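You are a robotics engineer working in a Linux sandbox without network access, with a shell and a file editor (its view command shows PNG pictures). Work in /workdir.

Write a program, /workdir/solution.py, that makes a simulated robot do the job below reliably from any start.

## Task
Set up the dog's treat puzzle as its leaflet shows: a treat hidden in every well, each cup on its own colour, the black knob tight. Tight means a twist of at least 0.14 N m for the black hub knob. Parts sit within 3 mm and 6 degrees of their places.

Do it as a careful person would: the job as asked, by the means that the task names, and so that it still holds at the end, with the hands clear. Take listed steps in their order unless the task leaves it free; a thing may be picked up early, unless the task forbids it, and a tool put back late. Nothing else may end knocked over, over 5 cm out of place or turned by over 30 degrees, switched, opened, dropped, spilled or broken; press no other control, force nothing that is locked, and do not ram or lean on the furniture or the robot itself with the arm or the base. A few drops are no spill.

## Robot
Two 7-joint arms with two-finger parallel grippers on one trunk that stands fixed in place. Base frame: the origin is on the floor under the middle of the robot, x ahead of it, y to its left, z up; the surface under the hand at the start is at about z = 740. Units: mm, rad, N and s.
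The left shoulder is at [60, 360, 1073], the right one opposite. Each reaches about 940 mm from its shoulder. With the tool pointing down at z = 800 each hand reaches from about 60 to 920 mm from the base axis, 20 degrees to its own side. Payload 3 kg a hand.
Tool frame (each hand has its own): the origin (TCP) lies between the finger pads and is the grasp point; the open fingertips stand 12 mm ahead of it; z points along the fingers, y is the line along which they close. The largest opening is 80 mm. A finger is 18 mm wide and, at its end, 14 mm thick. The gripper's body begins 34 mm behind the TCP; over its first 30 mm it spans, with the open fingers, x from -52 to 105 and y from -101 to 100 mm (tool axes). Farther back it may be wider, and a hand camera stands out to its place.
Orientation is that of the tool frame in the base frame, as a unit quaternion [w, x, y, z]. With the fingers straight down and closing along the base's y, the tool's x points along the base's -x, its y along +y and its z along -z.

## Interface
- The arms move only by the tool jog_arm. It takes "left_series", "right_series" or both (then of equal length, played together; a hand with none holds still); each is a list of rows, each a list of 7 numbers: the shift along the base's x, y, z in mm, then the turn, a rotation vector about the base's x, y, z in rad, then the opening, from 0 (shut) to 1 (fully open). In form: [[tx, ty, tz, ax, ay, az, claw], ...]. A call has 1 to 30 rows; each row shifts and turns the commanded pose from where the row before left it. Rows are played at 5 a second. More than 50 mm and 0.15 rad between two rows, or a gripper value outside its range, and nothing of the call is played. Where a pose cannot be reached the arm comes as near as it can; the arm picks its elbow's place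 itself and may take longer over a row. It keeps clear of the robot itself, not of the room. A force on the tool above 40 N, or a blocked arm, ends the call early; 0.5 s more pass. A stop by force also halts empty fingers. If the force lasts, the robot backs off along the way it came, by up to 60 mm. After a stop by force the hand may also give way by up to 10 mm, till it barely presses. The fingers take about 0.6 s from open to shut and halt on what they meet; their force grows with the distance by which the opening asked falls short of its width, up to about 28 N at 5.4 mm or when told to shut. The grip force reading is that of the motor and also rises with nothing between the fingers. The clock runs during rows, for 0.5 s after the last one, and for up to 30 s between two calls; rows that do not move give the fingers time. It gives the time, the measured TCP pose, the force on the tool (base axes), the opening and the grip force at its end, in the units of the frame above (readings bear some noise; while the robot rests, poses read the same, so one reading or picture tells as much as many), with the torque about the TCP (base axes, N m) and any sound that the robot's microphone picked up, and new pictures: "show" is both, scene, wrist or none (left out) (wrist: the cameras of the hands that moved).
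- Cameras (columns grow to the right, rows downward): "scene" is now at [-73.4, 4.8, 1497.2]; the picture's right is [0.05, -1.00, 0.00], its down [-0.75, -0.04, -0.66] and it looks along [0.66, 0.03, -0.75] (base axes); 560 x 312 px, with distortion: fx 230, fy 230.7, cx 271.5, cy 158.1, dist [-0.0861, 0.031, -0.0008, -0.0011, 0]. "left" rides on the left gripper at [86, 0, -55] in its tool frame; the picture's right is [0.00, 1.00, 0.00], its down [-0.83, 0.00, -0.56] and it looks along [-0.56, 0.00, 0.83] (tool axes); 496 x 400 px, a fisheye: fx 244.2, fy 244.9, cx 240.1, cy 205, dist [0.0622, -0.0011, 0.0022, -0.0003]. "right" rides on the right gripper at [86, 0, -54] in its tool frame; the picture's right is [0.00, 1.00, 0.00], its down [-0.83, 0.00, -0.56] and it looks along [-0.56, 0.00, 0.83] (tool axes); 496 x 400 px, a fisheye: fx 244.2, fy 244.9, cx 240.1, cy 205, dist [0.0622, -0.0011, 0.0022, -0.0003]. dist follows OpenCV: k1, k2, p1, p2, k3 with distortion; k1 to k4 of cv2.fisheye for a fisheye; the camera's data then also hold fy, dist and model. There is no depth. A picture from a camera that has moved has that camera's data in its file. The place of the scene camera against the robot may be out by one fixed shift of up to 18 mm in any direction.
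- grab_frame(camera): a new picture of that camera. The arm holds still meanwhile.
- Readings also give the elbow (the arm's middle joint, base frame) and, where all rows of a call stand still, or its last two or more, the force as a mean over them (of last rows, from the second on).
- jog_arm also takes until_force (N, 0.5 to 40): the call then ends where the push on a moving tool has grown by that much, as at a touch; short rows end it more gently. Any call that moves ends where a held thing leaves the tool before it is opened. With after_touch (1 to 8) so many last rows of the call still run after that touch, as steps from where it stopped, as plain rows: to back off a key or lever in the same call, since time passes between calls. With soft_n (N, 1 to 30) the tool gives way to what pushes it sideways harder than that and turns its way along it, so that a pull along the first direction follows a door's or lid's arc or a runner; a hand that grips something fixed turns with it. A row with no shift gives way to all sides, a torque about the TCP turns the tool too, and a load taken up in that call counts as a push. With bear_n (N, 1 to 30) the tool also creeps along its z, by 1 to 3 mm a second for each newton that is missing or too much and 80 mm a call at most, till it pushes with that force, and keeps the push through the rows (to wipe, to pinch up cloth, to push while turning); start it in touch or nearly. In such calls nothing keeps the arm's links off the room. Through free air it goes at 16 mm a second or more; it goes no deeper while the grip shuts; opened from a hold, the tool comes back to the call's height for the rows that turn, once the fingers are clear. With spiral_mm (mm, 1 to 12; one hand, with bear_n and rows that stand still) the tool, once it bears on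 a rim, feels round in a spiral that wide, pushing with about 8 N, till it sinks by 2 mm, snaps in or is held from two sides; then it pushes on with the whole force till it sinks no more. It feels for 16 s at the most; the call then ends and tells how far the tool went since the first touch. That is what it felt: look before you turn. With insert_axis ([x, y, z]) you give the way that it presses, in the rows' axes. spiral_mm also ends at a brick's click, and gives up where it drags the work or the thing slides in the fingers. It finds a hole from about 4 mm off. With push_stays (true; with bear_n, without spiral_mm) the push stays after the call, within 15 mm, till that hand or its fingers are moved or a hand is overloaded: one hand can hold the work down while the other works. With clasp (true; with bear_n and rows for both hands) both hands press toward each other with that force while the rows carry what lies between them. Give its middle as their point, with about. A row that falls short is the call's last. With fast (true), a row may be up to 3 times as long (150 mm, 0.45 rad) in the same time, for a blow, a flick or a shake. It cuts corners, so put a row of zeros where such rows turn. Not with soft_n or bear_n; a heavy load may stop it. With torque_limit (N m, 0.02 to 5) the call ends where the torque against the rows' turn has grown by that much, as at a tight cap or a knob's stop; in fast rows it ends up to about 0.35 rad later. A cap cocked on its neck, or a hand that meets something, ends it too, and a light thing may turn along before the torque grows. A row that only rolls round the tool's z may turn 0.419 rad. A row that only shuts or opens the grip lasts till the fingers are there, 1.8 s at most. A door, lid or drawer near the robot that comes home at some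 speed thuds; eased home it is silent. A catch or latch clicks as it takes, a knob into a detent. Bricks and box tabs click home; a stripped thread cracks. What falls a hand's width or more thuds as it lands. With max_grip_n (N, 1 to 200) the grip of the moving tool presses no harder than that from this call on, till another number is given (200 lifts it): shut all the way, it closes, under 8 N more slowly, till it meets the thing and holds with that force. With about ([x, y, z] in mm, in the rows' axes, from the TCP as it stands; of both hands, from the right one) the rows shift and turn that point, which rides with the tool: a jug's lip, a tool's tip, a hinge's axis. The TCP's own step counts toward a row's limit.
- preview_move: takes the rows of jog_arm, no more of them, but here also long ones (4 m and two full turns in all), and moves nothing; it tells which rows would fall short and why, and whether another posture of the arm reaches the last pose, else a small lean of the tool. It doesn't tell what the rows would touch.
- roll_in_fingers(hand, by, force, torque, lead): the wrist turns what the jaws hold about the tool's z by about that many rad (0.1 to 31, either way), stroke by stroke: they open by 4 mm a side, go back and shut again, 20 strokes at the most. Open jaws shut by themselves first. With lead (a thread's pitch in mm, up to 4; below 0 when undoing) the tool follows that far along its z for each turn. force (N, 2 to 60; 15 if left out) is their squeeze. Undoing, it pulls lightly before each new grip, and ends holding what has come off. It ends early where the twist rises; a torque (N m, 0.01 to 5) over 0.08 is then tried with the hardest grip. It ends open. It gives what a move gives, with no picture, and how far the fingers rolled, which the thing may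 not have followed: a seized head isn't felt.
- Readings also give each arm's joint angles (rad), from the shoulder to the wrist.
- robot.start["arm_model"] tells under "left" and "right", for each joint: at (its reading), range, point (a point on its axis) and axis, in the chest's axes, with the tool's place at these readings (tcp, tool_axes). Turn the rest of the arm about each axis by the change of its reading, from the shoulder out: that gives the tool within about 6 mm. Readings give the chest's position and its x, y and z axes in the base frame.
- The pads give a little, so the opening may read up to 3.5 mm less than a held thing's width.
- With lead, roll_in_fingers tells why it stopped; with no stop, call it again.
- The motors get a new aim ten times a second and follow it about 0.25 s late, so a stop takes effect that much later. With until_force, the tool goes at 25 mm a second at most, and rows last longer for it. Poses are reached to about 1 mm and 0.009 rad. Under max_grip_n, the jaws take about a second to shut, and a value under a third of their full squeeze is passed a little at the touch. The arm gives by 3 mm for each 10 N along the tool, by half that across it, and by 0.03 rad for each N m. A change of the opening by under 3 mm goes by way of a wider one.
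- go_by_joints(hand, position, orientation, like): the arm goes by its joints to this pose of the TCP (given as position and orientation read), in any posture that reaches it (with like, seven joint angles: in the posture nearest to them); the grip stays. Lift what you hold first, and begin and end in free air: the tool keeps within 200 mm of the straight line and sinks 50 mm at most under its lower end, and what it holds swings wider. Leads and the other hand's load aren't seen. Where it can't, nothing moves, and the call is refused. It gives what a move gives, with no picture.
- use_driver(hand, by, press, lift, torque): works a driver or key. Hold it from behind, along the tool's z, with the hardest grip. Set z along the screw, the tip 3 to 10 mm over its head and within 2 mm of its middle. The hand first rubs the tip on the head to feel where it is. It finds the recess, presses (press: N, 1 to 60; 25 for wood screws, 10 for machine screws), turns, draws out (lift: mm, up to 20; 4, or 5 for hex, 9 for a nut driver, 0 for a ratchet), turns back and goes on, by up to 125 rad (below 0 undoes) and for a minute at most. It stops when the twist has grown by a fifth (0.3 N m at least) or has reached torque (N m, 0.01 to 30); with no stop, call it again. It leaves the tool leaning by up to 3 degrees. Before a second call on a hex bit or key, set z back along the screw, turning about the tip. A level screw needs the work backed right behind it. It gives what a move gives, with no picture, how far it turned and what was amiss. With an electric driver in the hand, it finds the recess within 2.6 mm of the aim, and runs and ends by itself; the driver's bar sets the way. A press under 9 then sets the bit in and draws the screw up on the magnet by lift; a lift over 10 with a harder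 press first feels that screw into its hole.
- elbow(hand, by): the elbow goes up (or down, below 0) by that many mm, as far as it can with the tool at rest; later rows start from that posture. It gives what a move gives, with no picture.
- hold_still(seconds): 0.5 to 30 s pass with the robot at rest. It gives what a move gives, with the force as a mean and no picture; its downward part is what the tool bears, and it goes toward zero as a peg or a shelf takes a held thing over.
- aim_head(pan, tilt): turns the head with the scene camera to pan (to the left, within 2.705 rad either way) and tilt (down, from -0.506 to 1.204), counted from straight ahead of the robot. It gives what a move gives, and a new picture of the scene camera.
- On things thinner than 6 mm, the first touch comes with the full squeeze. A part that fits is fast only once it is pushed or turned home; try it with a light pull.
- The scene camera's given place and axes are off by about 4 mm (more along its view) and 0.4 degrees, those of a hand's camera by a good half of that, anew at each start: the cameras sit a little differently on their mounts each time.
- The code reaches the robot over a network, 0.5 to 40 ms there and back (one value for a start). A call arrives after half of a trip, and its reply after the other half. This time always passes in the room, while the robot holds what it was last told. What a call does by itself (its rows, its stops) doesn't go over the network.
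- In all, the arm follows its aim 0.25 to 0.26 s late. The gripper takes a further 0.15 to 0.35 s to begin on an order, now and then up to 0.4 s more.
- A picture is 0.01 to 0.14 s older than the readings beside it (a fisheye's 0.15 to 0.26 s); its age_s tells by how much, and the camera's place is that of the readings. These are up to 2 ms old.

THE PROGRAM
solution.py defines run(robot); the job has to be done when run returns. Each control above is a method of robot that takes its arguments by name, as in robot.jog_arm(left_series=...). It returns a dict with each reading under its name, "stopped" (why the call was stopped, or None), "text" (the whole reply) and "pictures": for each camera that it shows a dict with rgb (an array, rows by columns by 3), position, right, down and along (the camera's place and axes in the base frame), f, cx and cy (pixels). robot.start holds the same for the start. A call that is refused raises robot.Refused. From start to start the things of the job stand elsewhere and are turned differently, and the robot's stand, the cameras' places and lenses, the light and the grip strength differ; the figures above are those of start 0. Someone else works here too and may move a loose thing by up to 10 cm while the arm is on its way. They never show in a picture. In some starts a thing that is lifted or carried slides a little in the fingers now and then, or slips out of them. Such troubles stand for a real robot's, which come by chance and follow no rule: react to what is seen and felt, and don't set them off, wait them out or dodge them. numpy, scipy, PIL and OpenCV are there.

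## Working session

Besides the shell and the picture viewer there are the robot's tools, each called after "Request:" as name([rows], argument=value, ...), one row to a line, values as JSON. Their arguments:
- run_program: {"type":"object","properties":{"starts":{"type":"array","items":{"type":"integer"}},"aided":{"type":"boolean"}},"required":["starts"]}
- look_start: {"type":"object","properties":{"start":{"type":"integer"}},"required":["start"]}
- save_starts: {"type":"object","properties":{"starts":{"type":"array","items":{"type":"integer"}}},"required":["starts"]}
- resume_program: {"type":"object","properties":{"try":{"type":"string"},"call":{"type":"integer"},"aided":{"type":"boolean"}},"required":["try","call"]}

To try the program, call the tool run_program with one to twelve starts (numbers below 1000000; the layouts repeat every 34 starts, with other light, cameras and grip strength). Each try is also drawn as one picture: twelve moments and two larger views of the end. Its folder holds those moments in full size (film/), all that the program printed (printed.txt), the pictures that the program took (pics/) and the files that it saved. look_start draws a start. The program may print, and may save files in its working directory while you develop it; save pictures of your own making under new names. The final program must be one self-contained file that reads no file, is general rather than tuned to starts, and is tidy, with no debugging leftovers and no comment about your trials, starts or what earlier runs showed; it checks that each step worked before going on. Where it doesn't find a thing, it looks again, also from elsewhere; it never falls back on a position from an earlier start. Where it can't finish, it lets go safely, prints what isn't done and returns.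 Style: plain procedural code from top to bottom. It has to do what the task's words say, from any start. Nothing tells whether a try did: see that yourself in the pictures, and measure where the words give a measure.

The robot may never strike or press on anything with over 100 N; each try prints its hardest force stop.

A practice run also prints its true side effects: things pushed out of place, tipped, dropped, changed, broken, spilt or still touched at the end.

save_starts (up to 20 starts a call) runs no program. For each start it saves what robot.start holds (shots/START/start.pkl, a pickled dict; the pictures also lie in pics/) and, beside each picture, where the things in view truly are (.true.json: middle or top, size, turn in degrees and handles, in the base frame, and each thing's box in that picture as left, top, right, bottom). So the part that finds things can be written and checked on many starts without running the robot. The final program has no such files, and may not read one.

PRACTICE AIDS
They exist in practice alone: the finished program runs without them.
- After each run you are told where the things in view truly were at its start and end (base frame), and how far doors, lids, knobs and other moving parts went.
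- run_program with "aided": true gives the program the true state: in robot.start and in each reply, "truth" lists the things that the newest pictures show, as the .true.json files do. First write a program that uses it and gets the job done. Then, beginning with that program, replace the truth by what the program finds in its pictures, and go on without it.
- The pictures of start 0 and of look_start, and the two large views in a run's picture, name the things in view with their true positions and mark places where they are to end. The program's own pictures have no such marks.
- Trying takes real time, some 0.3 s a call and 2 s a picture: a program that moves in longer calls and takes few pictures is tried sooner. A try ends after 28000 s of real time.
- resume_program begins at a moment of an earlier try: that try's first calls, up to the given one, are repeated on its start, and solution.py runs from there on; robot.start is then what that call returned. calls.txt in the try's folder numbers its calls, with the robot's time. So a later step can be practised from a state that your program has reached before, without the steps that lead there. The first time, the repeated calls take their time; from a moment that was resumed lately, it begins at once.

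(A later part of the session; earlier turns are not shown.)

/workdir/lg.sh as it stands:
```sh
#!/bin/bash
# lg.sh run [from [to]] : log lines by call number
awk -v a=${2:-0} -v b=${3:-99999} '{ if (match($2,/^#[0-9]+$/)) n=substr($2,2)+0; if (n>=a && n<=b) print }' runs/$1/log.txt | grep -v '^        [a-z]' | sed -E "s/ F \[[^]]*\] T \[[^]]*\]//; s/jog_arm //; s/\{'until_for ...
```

```bash
cd /workdir && W=230 ./lg.sh 024_start206 560 860 | grep -v -E "offset_of -> (treat|cover)|follow_base -> True|unwind|swing" | head -80
```

```text
#567 check_hold -> ([ 0.3 -0.2 14.5] l0 y45.0) pitch-0.0 err[-0.2 -0.5 1.7] t0 y-31.0 [26] [50] [49] [50]
#574 > uf4 [ 11.3 -93.7 23.4] w 21.5 TOUCH 
#574 lower -> 2.9 ([ 11.4 -95.1 6. ] l0 y-14.9) xy[-0.4 1.2]
#577 > uf4 [ 11.8 -94.5 23.4] w 21.5 TOUCH 
#577 lower -> 2.9 ([ 11.4 -95.1 6. ] l0 y-14.9) xy[0.2 0.4]
#578 > {'bear_n': 5, 'spiral_mm': 2.5, 'insert_axis': [0, 0, -1]} [ 10.2 -95.9 23.3] w 21.5 | STOP the right tool went since the first touch: [-1.3, -1.5, 0.0] / stopped in row 3 (right hand): it sank and bears again, or is held f
#578 insert -> INSERT FAILED
#592 check_hold -> ([ 0.2 -0.2 14.4] l0 y45.0) pitch0.0 err[-0.6 -0. 1.8] t1 y-31.0 [52] [52] [52] [52]
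#592 locate_base right
#603 > uf4 [ 10.8 -94.4 35.8] w 21.5 TOUCH 
#603 lower -> 12.4 ([ 10.8 -95.1 9. ] l0 y-15.1) xy[-0.2 0.5]
#607 lower -> 1.1 ([ 10.8 -95.1 9. ] l0 y-15.1) xy[-0.5 -0.9]
#615 offset_of -> peg ([-0.4 -0.6 1.2] l1 y-0.0) [95 78] fill1.00 goal-true err[-0.2 0.3 0. ] t0 y-31.0
#615 review
#627 offset_of -> peg ([ 0.2 -0.2 0.9] l0 y0.0) [47 91] fill0.99 goal-true err[ 0.4 -0.8 -0. ] t0 y21.0
#627 offset_of -> peg ([ 0. -0.6 0.6] l0 y0.0) [98 74] fill0.99 goal-true err[-0.1 0.2 0. ] t0 y-31.0
#627 bring wheel [ 0 0 10] barred 0
#634 inspect -> left wheel([ 55.1 250.1 -17. ] l0 y0.0) s1.87 err[ 0.1 -0.4 -0. ] t0 y-90.0
#634 make_plan -> left ([ 55.1 250.1 -7. ] l0 y-75.0) o45 None
#637 still_there -> [ 0. -0. -0.2] err[ 0.1 -0.4 -0.3] t0 y-90.0 [75 83 72] fill0.87
#646 pick -> True w25.4 [wheel ([ 0.7 -0. 10.1] l0 y-75.0)]
#649 check_hold -> ([ 0.4 -0.2 10.3] l0 y-74.9) pitch-0.2 err[-0.2 -0.6 -0.3] t1 y-90.0 [72] [72] [72] [72]
#652 > uf4 [ 0.7 0.1 19.7] w 25.4 TOUCH 
#652 lower -> -0.6 ([-0.2 0.1 10. ] l0 y-0.2) xy[0.7 0.5]
#660 offset_of -> wheel ([0.5 0.5 1.1] l1 y0.7) [56 57] fill0.83 goal-true err[ 0. -0.9 0. ] t0 y-90.0
#660 review
#666 offset_of -> peg ([-0.2 -0. 1.3] l1 y-0.0) [98 98] fill0.99 goal-true err[ 0.7 -0.8 -0. ] t0 y21.0
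#666 offset_of -> peg ([ 0.6 -0.4 -0.4] l0 y-0.0) [66 48] fill0.89 goal-true err[-0.4 0.2 0. ] t0 y-31.0
#666 offset_of -> wheel ([1.4 0. 1. ] l1 y0.8) [57 58] fill0.83 goal-true err[-0.9 -0.7 0. ] t0 y-90.0
#666 bring knob [ 0. 0. 37.] barred 0
#666 make_plan -> right ([ 140.1 -259.1 -13.1] l3 y5.1) o48 [([-159.8 -200.1 -18.5] l0 y0.0) [-15 -7.5 0 7.5 15]]
#673 inspect -> right knob([ 139.8 -259.2 -20. ] l34 y0.9) s2.01 err[-1.2 -0.7 1. ] t35 y174.0
#673 make_plan -> right ([ 140.1 -259.2 -13.1] l3 y0.9) o48 [([-159.8 -200.1 -18.5] l0 y0.0) [-15 -7.5 0 7.5 15]]
#676 still_there -> [-0.2 -0.1 -0.6] err[-1.4 -0.8 0.5] t35 y174.0 [96 89 77] fill0.82
#682 pick -> True w29.1 [knob ([0.3 0. 6.5] l38 y0.0)]
#683 put_down right ([-159.8 -200.1 -14.9] l15 y75.0) ([-159.8 -200.1 -18.5] l0 y0.0)
#688 check_hold -> ([-0.3 -0.1 5.7] l38 y-0.1) pitch-38.4 err[ 0.1 -1.6 -0.3] t16 y-114.0 [86] [87] [2] [3]
#691 lower -> -0.0 ([-159.8 -200.1 -14.9] l15 y75.0) xy[-0.5 0.7]
#692 > uf2 [-160.2 -202. -10.7] w 29.1 TOUCH 
#694 bring knob [ 0. 0. 37.] barred 0
#700 inspect -> right knob([-160.5 -199.3 -18.5] l0 y0.0) s1.98 err[-0.5 0.2 0.5] t0 y-114.0
#700 make_plan -> right ([-160.5 -199.3 -11.5] l0 y75.0) o48 None
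#703 still_there -> [-0. -0.1 -0.3] err[-0.5 0.1 0.2] t0 y-114.0 [98 93 95] fill0.88
#710 pick -> True w28.5 [knob ([0.1 0. 7.6] l0 y75.0)]
#713 check_hold -> ([-0. 0.3 7.6] l0 y75.0) pitch-0.2 err[-0.7 -0.1 0. ] t0 y-115.0 [66] [65] [62] [2]
#717 > uf4 [-1.7 -1. 44.3] w 28.5 TOUCH 
#717 lower -> -0.3 ([-1.5 -0.3 37. ] l0 y0.1) xy[-0.6 -0.6]
#717 screw_home right [0 0 30] 7.0
#718 > roll_in_fingers {'hand': 'right', 'by': 3, 'force': 20, 'torque': 0.2, 'lead': 1.2} [-5.2 -1.8 47.7] w 0.1 | STOP fingers rolled: 2.793 / strokes: 2 / stopped: the grip shut on nothing
#726 offset_of -> knob None [0 5] fill0.88 goal-true err[46.9 15. 14. ] t143 y125.0
#729 offset_of -> knob None [ 8 14] fill0.88 goal-true err[47. 15. 14.] t143 y125.0
#732 offset_of -> knob None [8 7] fill0.88 goal-true err[46.9 15. 14. ] t143 y125.0
#735 offset_of -> knob None [7 0] fill0.88 goal-true err[46.8 14.9 14. ] t143 y125.0
#738 offset_of -> knob None [ 0 15] fill0.88 goal-true err[47.1 14.8 14. ] t143 y125.0
#738 check -> NOT SET knob (0, 0, 30)
#738 bring knob [ 0. 0. 37.] barred 0
#738 make_plan -> left ([-55.8 -18.7 18.6] l38 y-150.5) o48 None
#746 inspect -> left knob([-48.3 -15.4 13. ] l37 y30.8) s1.88 err[ 0.7 0.1 -3. ] t143 y125.0
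#746 make_plan -> left ([-53.3 -18.4 19.4] l22 y-149.2) o48 None
#749 still_there -> [-0.5 -0.3 0.9] err[ 0.2 -0.3 -2. ] t143 y125.0 [62 81 81] fill0.86
#756 pick -> True w29.0 [knob ([3.3 0. 7.7] l15 y180.0)]
#756 turn_over left
#773 take_over right left
#783 take_over -> 28.9 45.0 [knob ([0. 0. 7.] l0 y90.0)]
#799 turn_over -> right
#799 put_away right ([-1.9 -0.7 37. ] l0 y-0.0) ([-48.3 -15.4 13. ] l37 y30.8)
#800 put_down right ([-159.8 -200.1 -18.5] l0 y-15.0) ([-159.8 -200.1 -18.5] l0 y0.0)
#802 check_hold -> ([0.7 0.5 8.1] l0 y90.0) pitch-0.2 err[-0.8 -0.3 0.1] t1 y57.0 [95] [93] [93] [93]
#804 > uf2 [-158.6 -199.8 -10.4] w 27.7 TOUCH 
#804 lower -> -0.0 ([-159.8 -200.1 -18.5] l0 y-15.0) xy[ 0.6 -0.1]
#806 put_away -> None
#806 bring knob [ 0. 0. 37.] barred 1
#812 inspect -> right knob([-159.4 -200.4 -18.5] l0 y0.0) s1.98 err[-0.4 -0.9 0.5] t0 y57.0
#812 make_plan -> right ([-159.4 -200.4 -11.5] l0 y75.0) o48 None
#815 still_there -> [-0. -0. -0.1] err[-0.4 -0.9 0.5] t0 y57.0 [96 95 95] fill0.88
#819 pick -> True w27.7 [knob ([0.3 0. 6.5] l0 y75.0)]
#822 check_hold -> ([0.1 0.4 6.5] l0 y75.0) pitch-0.2 err[-0.2 0.1 -0.2] t0 y56.0 [83] [78] [78] [6]
#826 > uf4 [-1.5 -0.8 43.3] w 27.3 TOUCH 
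#826 lower -> -0.2 ([-2.4 -0.4 37. ] l0 y0.1) xy[ 0.6 -0.3]
#826 screw_home right [0 0 30] 7.0
```

```bash
cd /workdir && ls && wc -l src/*.py && ls runs | tail -20
```

```text
camlib.py
chk.py
col1.py
data
devlib.py
dg.py
e1.py
ed.py
fit0.py
fk.py
lay.py
lg.sh
log.txt
m1.py
old
pics
rl.py
runs
shots
solution.py
src
start0
t1.py
t10.py
t11.py
t12.py
t13.py
t14.py
t15.py
t16.py
t17.py
t18.py
t19.py
t2.py
t20.py
t21.py
t22.py
t23.py
t24.py
t25.py
t26.py
t27.py
t28.py
t29.py
t3.py
t30.py
t31.py
t32.py
t33.py
t34.py
t35.py
t4.py
t5.py
t6.py
t7.py
t8.py
t9.py
truthlib.py
view
vw.py
  227 src/a_shapes.py
  247 src/b_motion.py
   78 src/c_camera.py
  186 src/d_fit.py
  148 src/e_find.py
  223 src/f_survey.py
  224 src/g_plan.py
  195 src/h_handle.py
  297 src/i_steps.py
   98 src/z_dev.py
   29 src/z_exp.py
 1952 total
020_start160
020_start162
020_start163
021_start170
021_start172
022_start170
022_start172
023_start33
024_start175
024_start179
024_start182
024_start185
024_start187
024_start188
024_start190
024_start199
024_start200
024_start201
024_start204
024_start206
```

```bash
cd /workdir && cat src/a_shapes.py src/b_motion.py
```

```text
"""Set up the dog's treat puzzle as its leaflet shows.

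The program finds the puzzle's base, calibrates both hand cameras on it and surveys the table. It then
takes the leaflet's steps in order: treats, covers, pegs, wheel, knob, cups. Each part is measured by
fitting its outline to close pictures, gripped where the hand has room, set in by touch and looked at again.

Lengths are in mm, angles in rad. A pose is a pair (position, rotation matrix) in the robot's frame.
"""
from contextlib import suppress
from functools import lru_cache
from itertools import islice

import cv2
import numpy as np
from numpy.linalg import norm
from scipy.spatial.transform import Rotation

S = {}  # what is known: the robot, its last reading, the base's pose, the parts


class Stuck(Exception):
    """A step can't be done."""


# ---------------------------------------------------------------- poses

X, Y, Z = np.eye(3)
DOWN = np.diag([-1.0, 1.0, -1.0])
DEG = np.pi / 180


def turn(vector):
    return cv2.Rodrigues(np.asarray(vector, float))[0]


def turn_vector(R):
    return Rotation.from_matrix(R).as_rotvec()


def wrap(angle, period=2 * np.pi):
    return (angle + period / 2) % period - period / 2


def to_world(pose, points):
    return np.asarray(points, float) @ pose[1].T + pose[0]


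def to_local(pose, points):
    return (np.asarray(points, float) - pose[0]) @ pose[1]


def compose(outer, inner):
    return to_world(outer, inner[0]), outer[1] @ inner[1]


def inverse(pose):
    return -pose[0] @ pose[1], pose[1].T


def shifted(pose, shift):
    return pose[0] + shift, pose[1]


def lean_and_yaw(R):
    """Split a rotation into a turn about the vertical and the lean (a rotation vector) that follows it."""
    axis = np.array([-R[1, 2], R[0, 2], 0])
    lean = (axis / norm(axis) if norm(axis) > 1e-9 else X) * np.arctan2(norm(axis), R[2, 2])
    flat = turn(-lean) @ R
    return lean, np.arctan2(flat[1, 0], flat[0, 0])


def tilt_of(pose):
    return np.arccos(np.clip(pose[1][2, 2], -1, 1))


# ---------------------------------------------------------------- shapes
# A shape is a list of convex pieces; a piece is its corner points and whether it is round.

def lathe(profile, x=0.0, y=0.0):
    a = np.arange(32) * np.pi / 16
    return np.concatenate([np.c_[x + r * np.cos(a), y + r * np.sin(a), np.full(32, z)] for r, z in profile]), True


def block(xs, ys, zs):
    return np.array([[x, y, z] for x in xs for y in ys for z in zs], float), False


def plate(profile, cut):
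    return np.array([[sx * a, sy * b, z] for x, y, z in profile for sx in (1, -1) for sy in (1, -1)
                     for a, b in ((x, y - cut), (x - cut, y))], float), False


# The parts in the leaflet's order, each about its middle and standing as it is to end.
CUP = [lathe([(22, -17), (22, -8), (20, 11.6), (13.5, 16.6)])]
SHAPE = {
    'treat': [lathe([(10, -8), (11, -6.5), (11, 5.0), (9.5, 7.4)])],
    'cover': [plate([(24.8, 20.8, -15), (24.8, 20.8, -9.3)], 4),
              plate([(11.7, 8.8, -9), (11.7, 8.8, 13.2), (9.7, 6.8, 14.7)], 2)],
    'peg': [lathe([(5.8, -22), (5.8, -8)]), lathe([(10.6, -8), (11.3, 14.7), (6, 22)])],
    'wheel': [lathe([(49, -10), (49, -4)]), lathe([(13.7, -4), (13.7, 10)]),
              block((-4, 4), (29, 46), (-4, 7)), block((-4, 4), (-46, -29), (-4, 7))],
    'knob': [lathe([(15, -8.5), (15, 2.6), (11.6, 7.6)])],
    'green': CUP, 'yellow': CUP, 'red': CUP}
CUPS = 'green', 'yellow', 'red'
NAME = {kind: kind + ' cup' * (kind in CUPS) for kind in SHAPE}
COUNT = dict(treat=7, cover=2, peg=2, wheel=1, knob=1, green=1, yellow=1, red=1)
HEIGHT = dict(treat=16, cover=30, peg=44, wheel=20, knob=17, green=34, yellow=34, red=34)
WIDTH = dict(treat=22, cover=18, peg=23, wheel=28, knob=30, green=43, yellow=43, red=43)  # where it is gripped

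# The base, from the middle of its deck; x points the way that the covers slide shut.
BOARD_Z, TABLE_Z, TRACK_Y = -27, -36, 95
RING_WELLS = [(75, 0), (-69.6, -34), (-69.6, 34)]
OPEN_WELLS = [(50, TRACK_Y), (50, -TRACK_Y), (0, 29), (0, -29)]
WELLS = OPEN_WELLS + RING_WELLS
PEG_HOLES = [(12, TRACK_Y), (12, -TRACK_Y)]
RINGS = [lathe([(17.5, 0), (17.5, 6)], *at) for at in RING_WELLS]
RAILS = [block((-12, 85), (y + 15 * s, y + 27 * s), (7, 10)) for y in (TRACK_Y, -TRACK_Y) for s in (1, -1)]
WALLS = [block((-100, 85), (y + 22 * s, y + 27 * s), (0, 7)) for y in (TRACK_Y, -TRACK_Y) for s in (1, -1)]
POST = lathe([(5, 0), (5, 20), (4, 32)])
BODY = block((-103, 103), (-128, 128), (BOARD_Z, 0))
TUNNELS = [block((-12, 85), (y - 27, y + 27), (0, 10)) for y in (TRACK_Y, -TRACK_Y)]  # no room for fingers in there

# What stands round the base, from where the base is first seen.
TABLE_HEIGHT = 740  # over the floor, roughly
TABLE = block((-455, 310), (-430, 430), (-200, TABLE_Z))
BOARD = block((-196.5, 136.5), (-400, 400), (TABLE_Z, BOARD_Z))
HOLDERS = [lathe([(11, BOARD_Z), (11, BOARD_Z + 14)], -30, y) for y in (-215, -285)]
FRIDGE = block((-450, 400), (505, 1100), (-750, 1100))
PANEL = block((234, 900), (440, 1100), (-750, 1100))  # the wall that stands out beyond the fridge
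LEAFLET = block((0, 315), (-211, 211), (-250, 0))
LEAFLET_POSE = np.array([148.0, 0, TABLE_Z]), turn(-54 * DEG * Y)

# The robot.
HANDS = ('left', 'right')
SIDE = dict(left=1, right=-1)
CAMERA = np.array([86.0, 0, -55])


def grid(xs, ys, zs):
    return np.stack(np.meshgrid(xs, ys, zs), -1).reshape(-1, 3)


@lru_cache
def finger_points(opening):
    rows = ((12, 14), (6, 14), (0, 15), (-8, 17), (-16, 22), (-25, 26), (-34, 28))
    one = np.concatenate([grid(np.linspace(-9, 9, 4), opening / 2 + np.linspace(0, t, 4), [z]) for z, t in rows])
    return np.concatenate([one, one * [1, -1, 1]])


@lru_cache
def hand_points(opening):
    """Points on the fingers, the gripper's body, the box and the camera on it, and the wrist, in the tool frame."""
    span = np.linspace(-101, 101, 21)
    return np.concatenate([
        finger_points(opening), grid([-20, -7, 7, 20], span, [-34]), grid([-25, 25], span, [-55, -78, -100]),
        grid([-52, -41, -30], [-21, -7, 7, 21], [-40, -61, -82]), grid([45, 60], [0], [-66]),
        np.array([91, 0, -62]) + grid([-11, 0, 11], [-13, 0, 13], [-9, 9]) @ turn(-34 * DEG * Y).T,
        lathe([(50, -110), (58, -150), (62, -200)])[0][::3]])


def corners_of(kind, pose):
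    return to_world(pose, np.concatenate([piece[0] for piece in SHAPE[kind]]))


def solids_of(parts):
    return [(part['pose'], piece) for part in parts for piece in SHAPE[part['kind']]]


def on_base(place):
    return to_world(S['base'], place), S['base'][1]


def leaflet():
    return [(compose(S['bench'], LEAFLET_POSE), LEAFLET)]


def fridge():
    return [(S['bench'], FRIDGE), (S['bench'], PANEL)]


def ground():
    """What a part can rest on, as solids: pairs of a pose and a piece."""
    return ([(S['bench'], piece) for piece in [TABLE, BOARD] + HOLDERS]
            + [(S['base'], piece) for piece in [BODY, POST] + RINGS + WALLS + TUNNELS])


def obstacles():
    return boxed(ground() + leaflet() + fridge() + solids_of(S['parts']))


def boxed(solids):
    """The boxes and cylinders round solids, as arrays: middles, axes, half sizes, which are round."""
    low, high = (np.array([limit(piece[0], 0) for _, piece in solids]) for limit in (np.min, np.max))
    return (np.array([to_world(pose, middle) for (pose, _), middle in zip(solids, (low + high) / 2)]),
            np.array([pose[1] for pose, _ in solids]), (high - low) / 2, np.array([piece[1] for _, piece in solids]))


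def distances(points, middles, axes, halves, round_ones):
    """The signed distance from each box or cylinder to each point."""
    offset = np.abs((points - middles[:, None]) @ axes)
    offset[round_ones, :, :2] = np.hypot(offset[round_ones, :, :1], offset[round_ones, :, 1:2]) * [1, 0]
    x, y, z = np.moveaxis(offset - halves[:, None], 2, 0)
    outside = np.sqrt(np.maximum(x, 0) ** 2 + np.maximum(y, 0) ** 2 + np.maximum(z, 0) ** 2)
    return outside + np.minimum(np.maximum(np.maximum(x, y), z), 0)


def gap(points, boxes):
    """The least gap between a cloud of points and boxes, or 50 if there is more room than that."""
    middle = points.mean(0)
    near = distances(middle[None], *boxes)[:, 0] < norm(points - middle, axis=1).max() + 50
    return distances(points, *[array[near] for array in boxes]).min(initial=50)


def off_table(point):
    """How far a point lies beyond the table's edge; less than 0 within it."""
    low, high = TABLE[0].min(0), TABLE[0].max(0)
    return (np.abs(to_local(S['bench'], point) - (low + high) / 2) - (high - low) / 2)[:2].max()


def floor_at(points):
    """The height of the deck, the board or the table under points."""
    height = S['bench'][0][2] + TABLE_Z
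    for pose, piece in ((S['bench'], BOARD), (S['base'], BODY)):
        low, high = piece[0].min(0), piece[0].max(0)
        at = to_local(pose, points)[..., :2]
        height = np.where(np.all((at > low[:2]) & (at < high[:2]), axis=-1), pose[0][2] + high[2], height)
    return height


# ---------------------------------------------------------------- moving the arms

WRIST_RANGE = 142 * DEG
# Joint angles: of an arm that is out of the way, of one whose hand is low in front of the robot, and of both arms
# when the hands face each other with crossed fingers.
REST = np.array([-0.13, -0.62, 0.21, 2.18, 0.12, 1.57, 0.04])
READY = np.array([-0.05, -0.18, 0.39, 2.71, 0.12, 0.6, 0.24])
FACING = dict(left=[0.05, 0.19, 0.37, 2.51, 1.92, 1.34, -0.38], right=[-0.08, 0.11, 0.23, 2.61, 1.7, 1.49, -1.95])


def tool(hand):
    w, x, y, z = S['reading'][hand + '_orientation']
    return np.array(S['reading'][hand + '_position'], float), Rotation.from_quat([x, y, z, w]).as_matrix()


def shoulder(hand):
    return np.array([60.0, 360 * SIDE[hand], 1073])


def bearing(hand, point):
    away = point - shoulder(hand)
    return np.arctan2(away[1], away[0])


def middle_yaw(hand, point):
    """The tool's yaw with the last joint in the middle of its range."""
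    return bearing(hand, point) - SIDE[hand] * 45 * DEG


def wrist_turn(hand, pose):
    return wrap(lean_and_yaw(pose[1] @ DOWN)[1] - middle_yaw(hand, pose[0]))


def spare_reach(hand, pose):
    """How much farther the arm could stretch at this pose."""
    along = pose[1][:, 2]
    away = pose[0] - 207 * along - shoulder(hand)
    return 718 - np.hypot(norm(away - (away @ along) * along) - 88, away @ along)


def between(hand, start, end, step, turn_step=0.14):
    """Poses from start (left out) to end; the wrist turns the way that stays inside its range."""
    leans = [lean_and_yaw(pose[1] @ DOWN)[0] for pose in (start, end)]
    yaws = [middle_yaw(hand, pose[0]) + wrist_turn(hand, pose) for pose in (start, end)]
    angle = np.hypot(norm(leans[1] - leans[0]), yaws[1] - yaws[0]) + 0.3 * norm(leans[1] - leans[0])
    count = int(np.ceil(max(norm(end[0] - start[0]) / step, angle / turn_step, 1)))
    return [(start[0] + (end[0] - start[0]) * t,
             turn(leans[0] + (leans[1] - leans[0]) * t) @ turn(Z * (yaws[0] + (yaws[1] - yaws[0]) * t)) @ DOWN)
            for t in np.arange(1, count + 1) / count]


def path_through(hand, poses, step, turn_step=0.14):
    path = [tool(hand)]
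    for pose in poses:
        path += between(hand, path[-1], pose, step, turn_step)
    return path


def rows_of(hand, path):
    return [[float(v) for v in (*(b[0] - a[0]), *turn_vector(b[1] @ a[1].T), S['opening'][hand] / 80)]
            for a, b in zip(path, path[1:])]


def play(hand, path, rest=0, **options):
    """Play a path, then some rows at rest. Returns whether it ran to its end."""
    rows = rows_of(hand, path + path[-1:] * rest)
    for first in range(0, len(rows), 30):
        S['reading'] = S['robot'].jog_arm(**{hand + '_series': rows[first:first + 30]}, **options)
        if S['reading']['stopped']:
            return False
    return True


def move(hand, pose, step=40, **options):
    return play(hand, path_through(hand, [pose], step), **options)


def nudge(hand, shift, step=40, **options):
    return move(hand, shifted(tool(hand), shift), step, **options)


def set_opening(hand, opening):
    """Open or shut the fingers; returns their width."""
    S['opening'][hand] = opening
    play(hand, [tool(hand)], rest=1)
    return S['reading'][hand + '_grip_width']


def arm(hand, angles):
    """For rows of joint angles: a point on each joint's axis, those axes, the tool's place and its axes."""
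    model, points, axes = S['robot'].start['arm_model'][hand], [], []
    shift = np.tile(S['reading']['chest position'], (len(angles), 1))
    R = np.tile(np.transpose(S['reading']['chest axes']), (len(angles), 1, 1))
    for point, axis, change in zip(model['point'], model['axis'], (angles - model['at']).T):
        points.append(R @ point + shift)
        axes.append(R @ axis)
        R = R @ Rotation.from_rotvec(np.outer(change, axis)).as_matrix()
        shift = points[-1] - R @ point
    return np.stack(points, 1), np.stack(axes, 1), R @ model['tcp'] + shift, R @ np.transpose(model['tool_axes'])


def pose_in(hand, posture):
    return next(zip(*arm(hand, np.array([posture]))[2:]))


def follow(hand, angles, pose):
    """The joint angles after a short step to a pose, moved as little as can be, and the way that leaves the tool be."""
    points, axes, place, R = arm(hand, angles)
    ways, gains, effects = np.linalg.svd(np.concatenate([np.cross(axes, place[:, None] - points) / 300, axes], 2))
    miss = np.c_[(pose[0] - place) / 300, turn_vector(pose[1] @ R.transpose(0, 2, 1))]
    change = np.einsum('nij,nj,njk,nk->ni', ways[..., :6], gains / (gains ** 2 + 1e-3), effects, miss)
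    return angles + change, ways[..., 6]


def postures(hand):
    """The arm's joint angles, then those with the elbow swung ever farther to either side and the tool at rest."""
    found = [np.array([S['reading'][hand + '_joint angles']] * 2)]
    swing = follow(hand, found[0], tool(hand))[1] * [[1], [-1]]
    for _ in range(9):
        angles, way = follow(hand, found[-1] + 0.2 * swing, tool(hand))
        swing = way * np.sign(np.sum(way * swing, 1, keepdims=True))
        found.append(angles)
    return np.concatenate(found)[1:]


def elbow_room(hand, angles):
    """For rows of joint angles, the gap between the forearm and the fridge."""
    points, axes = arm(hand, angles)[:2]
    balls = [np.linspace(points[:, 3] + side * axes[:, 3], points[:, 4] + side * axes[:, 5], 5) for side in (60, -60)]
    return distances(np.reshape(balls, (-1, 3)), *boxed(fridge())).reshape(-1, len(angles)).min(0) - 60


def rate_postures(hand, path):
    """Postures from which the arm may begin a path, and their costs: inf if it would lack room on the way."""
    track = [postures(hand)]
    for pose in path[1:]:
        track.append(follow(hand, track[-1], pose)[0])
    low, high = np.transpose(S['robot'].start['arm_model'][hand]['range'])
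    spare = np.minimum(track[1:] - low, high - track[1:]).min(axis=(0, 2))
    room = elbow_room(hand, np.concatenate(track)).reshape(len(track), -1).min(0)
    costs = np.maximum(0, 20 - room) / 8 + 8 * np.maximum(0, 0.12 - spare) + 0.8 * track[-1][:, 2] ** 2
    costs[0] -= 0.4
    return track[0], np.where((room > -3) & (spare > -0.05), costs, np.inf)


def moving_points(hand):
    """The hand and what it holds, in the tool frame."""
    points = [hand_points(max(S['opening'][hand], S['reading'][hand + '_grip_width']))]
    if S['held'][hand]:
        points.append(corners_of(*S['held'][hand]))
    return np.concatenate(points)


def raised(pose, points, over_deck):
    """The pose, lifted if need be till all the points are that high over the deck."""
    return shifted(pose, Z * max(0, S['base'][0][2] + over_deck - to_world(pose, points)[:, 2].min()))


def cleared(pose, points):
    """The pose, moved if need be till the points are above all the parts and off the fridge."""
    pose = raised(pose, points, 47)
    while gap(to_world(pose, points), boxed(fridge())) < 3:
        pose = shifted(pose, -8 * Y)
    return pose


def route(hand, end):
    """Poses that lead up, across above all the parts, round the leaflet if need be, and down."""
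    start, points = tool(hand), moving_points(hand)
    for limit in (np.inf, 100, 40, -20):
        corners = [shifted(pose, -X * max(0, pose[0][0] - S['bench'][0][0] - limit)) for pose in (start, end)]
        across = [cleared(pose, points) for pose in corners[:1] + between(hand, *corners, 60, 0.4)]
        if all(gap(to_world(pose, points), boxed(leaflet())) > 15 for pose in across[1:-1]):
            break
    poses = [raised(start, points, 47)] + across + [raised(end, points, 47)]
    return [a for a, b in zip(poses, poses[1:] + [end]) if norm(b[0] - a[0]) + 100 * norm(b[1] - a[1]) > 0.01] + [end]


def take_postures(hand, series, poses):
    """Go by the joints to each of the poses that the arm can take, in the posture nearest to the one given for it."""
    for angles, (position, R) in zip(series, poses):
        with suppress(S['robot'].Refused):
            S['reading'] = S['robot'].go_by_joints(hand=hand, like=angles.tolist(), position=position.tolist(),
                                                   orientation=np.roll(Rotation.from_matrix(R).as_quat(), 1).tolist())


def swing_elbow(hand, swing):
    """Take the arm through these postures, with the tool at rest above the parts."""
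    move(hand, raised(tool(hand), moving_points(hand), 55))
    take_postures(hand, swing, [tool(hand)] * len(swing))


def unwind(hand, posture=REST):
    """Take the arm by its joints to a posture, keeping the hand well above the parts."""
    points = moving_points(hand)
    move(hand, raised(tool(hand), points, 80))
    series = np.linspace(S['reading'][hand + '_joint angles'], posture, 8)[1:]
    take_postures(hand, series, [raised(pose, points, 100) for pose in zip(*arm(hand, series)[2:])])


def take_turn(hand):
    """Get the other arm out of the way, and this one out of a posture in which its wrist is bent over."""
    if S['working'] not in (hand, None):
        park(S['working'])
    S['working'], angles = hand, S['reading'][hand + '_joint angles']
    if abs(angles[4]) > 1.5 or angles[5] < 0.1:
        unwind(hand, READY if S['held'][hand] else REST)


def can_travel(hand, end):
    """Whether the arm can get to a pose."""
    take_turn(hand)
    path = path_through(hand, route(hand, end), 48)
    if rate_postures(hand, path)[1].min() == np.inf:
        return False
    rows = rows_of(hand, path[:-1:1 + len(path) // 20] + path[-1:])
    try:
        return 'fall short' not in S['robot'].preview_move(**{hand + '_series': rows})['text']
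    except S['robot'].Refused:
        return False


def travel(hand, end, opening=None):
    """Go to a pose through free air, with the other arm out of the way. Returns whether the tool got there."""
    take_turn(hand)
    if opening is not None:
        S['opening'][hand] = opening
    for tries_left in (2, 1, 0):
        path = path_through(hand, route(hand, end), 31 if S['held'][hand] else 48)
        starts, costs = rate_postures(hand, path)
        if np.argmin(costs) == 0 or not tries_left:
            break
        swing_elbow(hand, starts[np.argmin(costs):0:-6][::-1])
    if costs[0] < np.inf:
        play(hand, path, rest=3)
    return norm(tool(hand)[0] - end[0]) < 8 and norm(turn_vector(tool(hand)[1] @ end[1].T)) < 0.08


def park(hand):
    rest = pose_in(hand, REST)
    if not travel(hand, rest):
        unwind(hand)
    if norm(tool(hand)[0] - rest[0]) > 100:
        raise Stuck(f"the {hand} arm can't get out of the way")
    S['working'] = None
```

```bash
cd /workdir && cat src/h_handle.py
```

```text
# ---------------------------------------------------------------- picking up and setting down

def settle(hand, pose, tolerance=0.6):
    """Correct the last bit of the tool's error. Returns whether it touched nothing."""
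    for _ in range(5):
        here = tool(hand)
        if norm(pose[0] - here[0]) < tolerance:
            break
        nearer = here[0] + 0.8 * (pose[0] - here[0]), turn(0.6 * turn_vector(pose[1] @ here[1].T)) @ here[1]
        if not play(hand, [here, nearer], rest=1, until_force=4):
            return False
    return True


def holding(hand):
    return bool(S['held'][hand]) and S['reading'][hand + '_grip_width'] > 0.5 * grip_width(*S['held'][hand])


def let_go(hand):
    """Open the fingers a little and draw them up from the part."""
    set_opening(hand, min(80, S['reading'][hand + '_grip_width'] + 12))
    S['held'][hand] = None
    nudge(hand, -45 * way_in(tool(hand)[1]), 12)


def still_there(hand, part, pictures):
    """The part's pose, made finer with a picture from just over it; None if it has been moved."""
    marks, pictures = MARKS[part['kind']], pictures + [look(hand)]
    spread = [2, 2, 0.5, FIXED, FIXED, 0.03 if part['kind'] in ORIENTED else FIXED]
    pose, shares, _ = fit(pictures, marks, part['pose'], spread, (4, 3, 2))
    likeness = shares[-1] + filled(marks, pictures[-1:], pose)
    least = 0.45 if part['kind'] == 'peg' else 0.85  # a white peg hardly shows against glare
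    return pose if likeness > least and norm(pose[0] - part['pose'][0]) < 4 else None


def pick(part, plan, pictures):
    """Grip a part as planned and lift it. Returns whether the hand holds it."""
    hand, kind, way = plan['hand'], part['kind'], way_in(plan['grip'][1])
    if not travel(hand, shifted(plan['grip'], -way * (HEIGHT[kind] / 2 + 28)), plan['opening']):
        return False
    pose = still_there(hand, part, pictures)
    if pose is None:
        return False
    grip = compose(pose, compose(inverse(part['pose']), plan['grip']))
    over = shifted(grip, -way * (HEIGHT[kind] / 2 + 11 - PADS_AT[kind]))
    if move(hand, over, 5, until_force=4) and settle(hand, over, 1) and move(hand, grip, 3, until_force=3):
        settle(hand, grip, 0.8)
    if norm(tool(hand)[0] - grip[0]) < 3:
        miss = to_local(grip, tool(hand)[0]) * [1, 0, 1]
        width = set_opening(hand, 0)
        if -7 < width - grip_width(kind, plan['hold']) < 3:
            S['held'][hand] = kind, shifted(plan['hold'], -miss)
            if nudge(hand, 20 * Z, 4, until_force=8) or not holding(hand):
                forget(part)
                return True
            S['held'][hand] = None
    set_opening(hand, plan['opening'])
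    nudge(hand, -45 * way, 12)
    return False


def check_hold(picture):
    """Measure how the part sits in the fingers, in which it may have slid down."""
    hand = picture['hand']
    kind, hold = S['held'][hand]
    pose = compose(picture['tool'], hold)
    kept, shares, _ = fit([picture], MARKS[kind], pose, [0.6] * 3 + [0.01, 0.02, 0.01], (3, 2, 2), picture['tool'][1])
    tries = [fit([picture], MARKS[kind], shifted(pose, -Z * sag), [0.3, 0.3, 5] + [0.01] * 3, (9, 6, 4, 2, 2))
             for sag in (0, 5, 10)]
    slid, better, _ = max(tries, key=lambda found: found[1][0])
    S['held'][hand] = kind, compose(inverse(picture['tool']), slid if better[0] > max(0.5, shares[0] + 0.2) else kept)


def look_for_lost(hand):
    """Look round for a part that has slipped out of the fingers."""
    under = tool(hand)[0]
    under[2] = floor_at(under)
    S['held'][hand] = None
    update(two_views(hand, under, 230), under, 220)


def carry(hand, release):
    """Carry the held part to over its pose of release. Returns whether it got there."""
    over = raised(compose(release, inverse(S['held'][hand][1])), moving_points(hand), 47)
    return holding(hand) and travel(hand, over) and holding(hand)


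def height_over(hand, release):
    return (compose(tool(hand), S['held'][hand][1])[0] - release[0])[2]


def lower(hand, release, entry, force, beyond=0):
    """Lower the held part to its pose of release, gently from where it can first touch. Returns how high it stays."""
    over = shifted(compose(release, inverse(S['held'][hand][1])), Z * (entry + 4))
    if move(hand, over, 5, until_force=5) and settle(hand, over):
        nudge(hand, -Z * (height_over(hand, release) + beyond), 1.5, until_force=force)
    return height_over(hand, release)


def insert(hand, release, drop):
    """Lower the held part to drop over its place, feeling for that if it meets a rim. Returns whether it is in."""
    beyond = 1.5 * (drop < 1)
    high = lower(hand, release, max(0, ENTRY[S['held'][hand][0]] - drop), 4, beyond)
    if high > 2.5 and holding(hand):
        high = lower(hand, release, high - 1, 4, beyond)
    if high > 2.5 and holding(hand):
        play(hand, [tool(hand)], rest=3, bear_n=5, spiral_mm=2.5, insert_axis=[0, 0, -1])
    return holding(hand) and height_over(hand, release) < 2.5


def release_at(hand, goal, slants=None):
    """The best pose in which to let the held part go at goal, of those that the arm can get to; or None."""
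    return best_release(hand, *S['held'][hand], goal, slants, surroundings(), lambda pose: can_travel(hand, pose))[1]


def put_down(hand, release, spot):
    """Let the held part go at a pose over a spot on the table or the board."""
    kind = S['held'][hand][0]
    if release and carry(hand, release):
        check_hold(look(hand))
        lower(hand, release, 2, 2)
        if not S['reading']['stopped']:
            nudge(hand, -10 * Z, 1, until_force=2)
        if holding(hand):
            let_go(hand)
            S['parts'].append(dict(kind=kind, pose=spot, place=None))


def put_aside(hand, spot, slants):
    put_down(hand, release_at(hand, spot, slants), spot)


def put_away(hand, goal, origin):
    """Put down a held part that can't be set in as it is held: upright if it can be, at worst where it came from."""
    kind, around = S['held'][hand][0], surroundings()
    spots = upright_spots(kind, bare_points(kind, tool(hand)[0], goal, around), goal, around)
    for slants in (upright_slants(kind), [-90, -45, 45, 90]):
        for spot in spots:
            if holding(hand):
                put_aside(hand, spot, slants)
    if holding(hand) and strain(hand, compose(origin, inverse(S['held'][hand][1]))) < np.inf:
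        put_down(hand, origin, origin)


def take_over(taker, giver):
    """With the hands facing each other, take a part by its top from the hand that holds its underside."""
    kind, part = S['held'][giver][0], compose(tool(giver), S['held'][giver][1])
    along = -part[1][:, 2]
    across = np.cross(along, tool(giver)[1][:, 1])
    across *= np.sign(across @ tool(taker)[1][:, 1]) / norm(across)
    grip = to_world(part, Z * (PADS_AT[kind] + 6)), np.c_[np.cross(across, along), across, along]
    held, near = (kind, compose(inverse(grip), part)), shifted(grip, -45 * along)
    opening = set_opening(taker, grip_width(*held) + 20)
    if move(taker, near, 5, until_force=4) and move(taker, grip, 3, until_force=4) and settle(taker, grip):
        if -7 < set_opening(taker, 0) - grip_width(*held) < 3:
            set_opening(giver, min(80, S['reading'][giver + '_grip_width'] + 16))
            S['held'].update({taker: held, giver: None})
        else:
            set_opening(taker, opening)
    nudge(taker, -70 * along, 10)


def turn_over(giver):
    """Pass a part that is upside down to the other hand. Returns the hand that has it afterwards."""
    taker, = set(HANDS) - {giver}
    if travel(giver, pose_in(giver, READY)) and holding(giver):
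        for hand in (taker, giver):
            unwind(hand, FACING[hand])
        if holding(giver) and all(norm(tool(hand)[0] - pose_in(hand, FACING[hand])[0]) < 30 for hand in HANDS):
            take_over(taker, giver)
        idle, S['working'] = (giver, taker) if S['held'][taker] else (taker, giver)
        unwind(idle)
        unwind(S['working'], READY)
    return S['working']


def set_in(hand, place):
    """Bring the held part to its place on the base, without letting go. Returns whether it is there."""
    for attempt in range(3):
        goal = on_base(place)
        release = release_at(hand, goal) if holding(hand) else None
        if release is None or not carry(hand, release):
            break
        release = compose(inverse(goal), release)
        picture = look(hand)
        check_hold(picture)
        if attempt or not follow_base([picture]):
            locate_base(hand)
            if not carry(hand, compose(on_base(place), release)):
                break
        if insert(hand, compose(on_base(place), release), release[0][2]):
            return True
    return False
```

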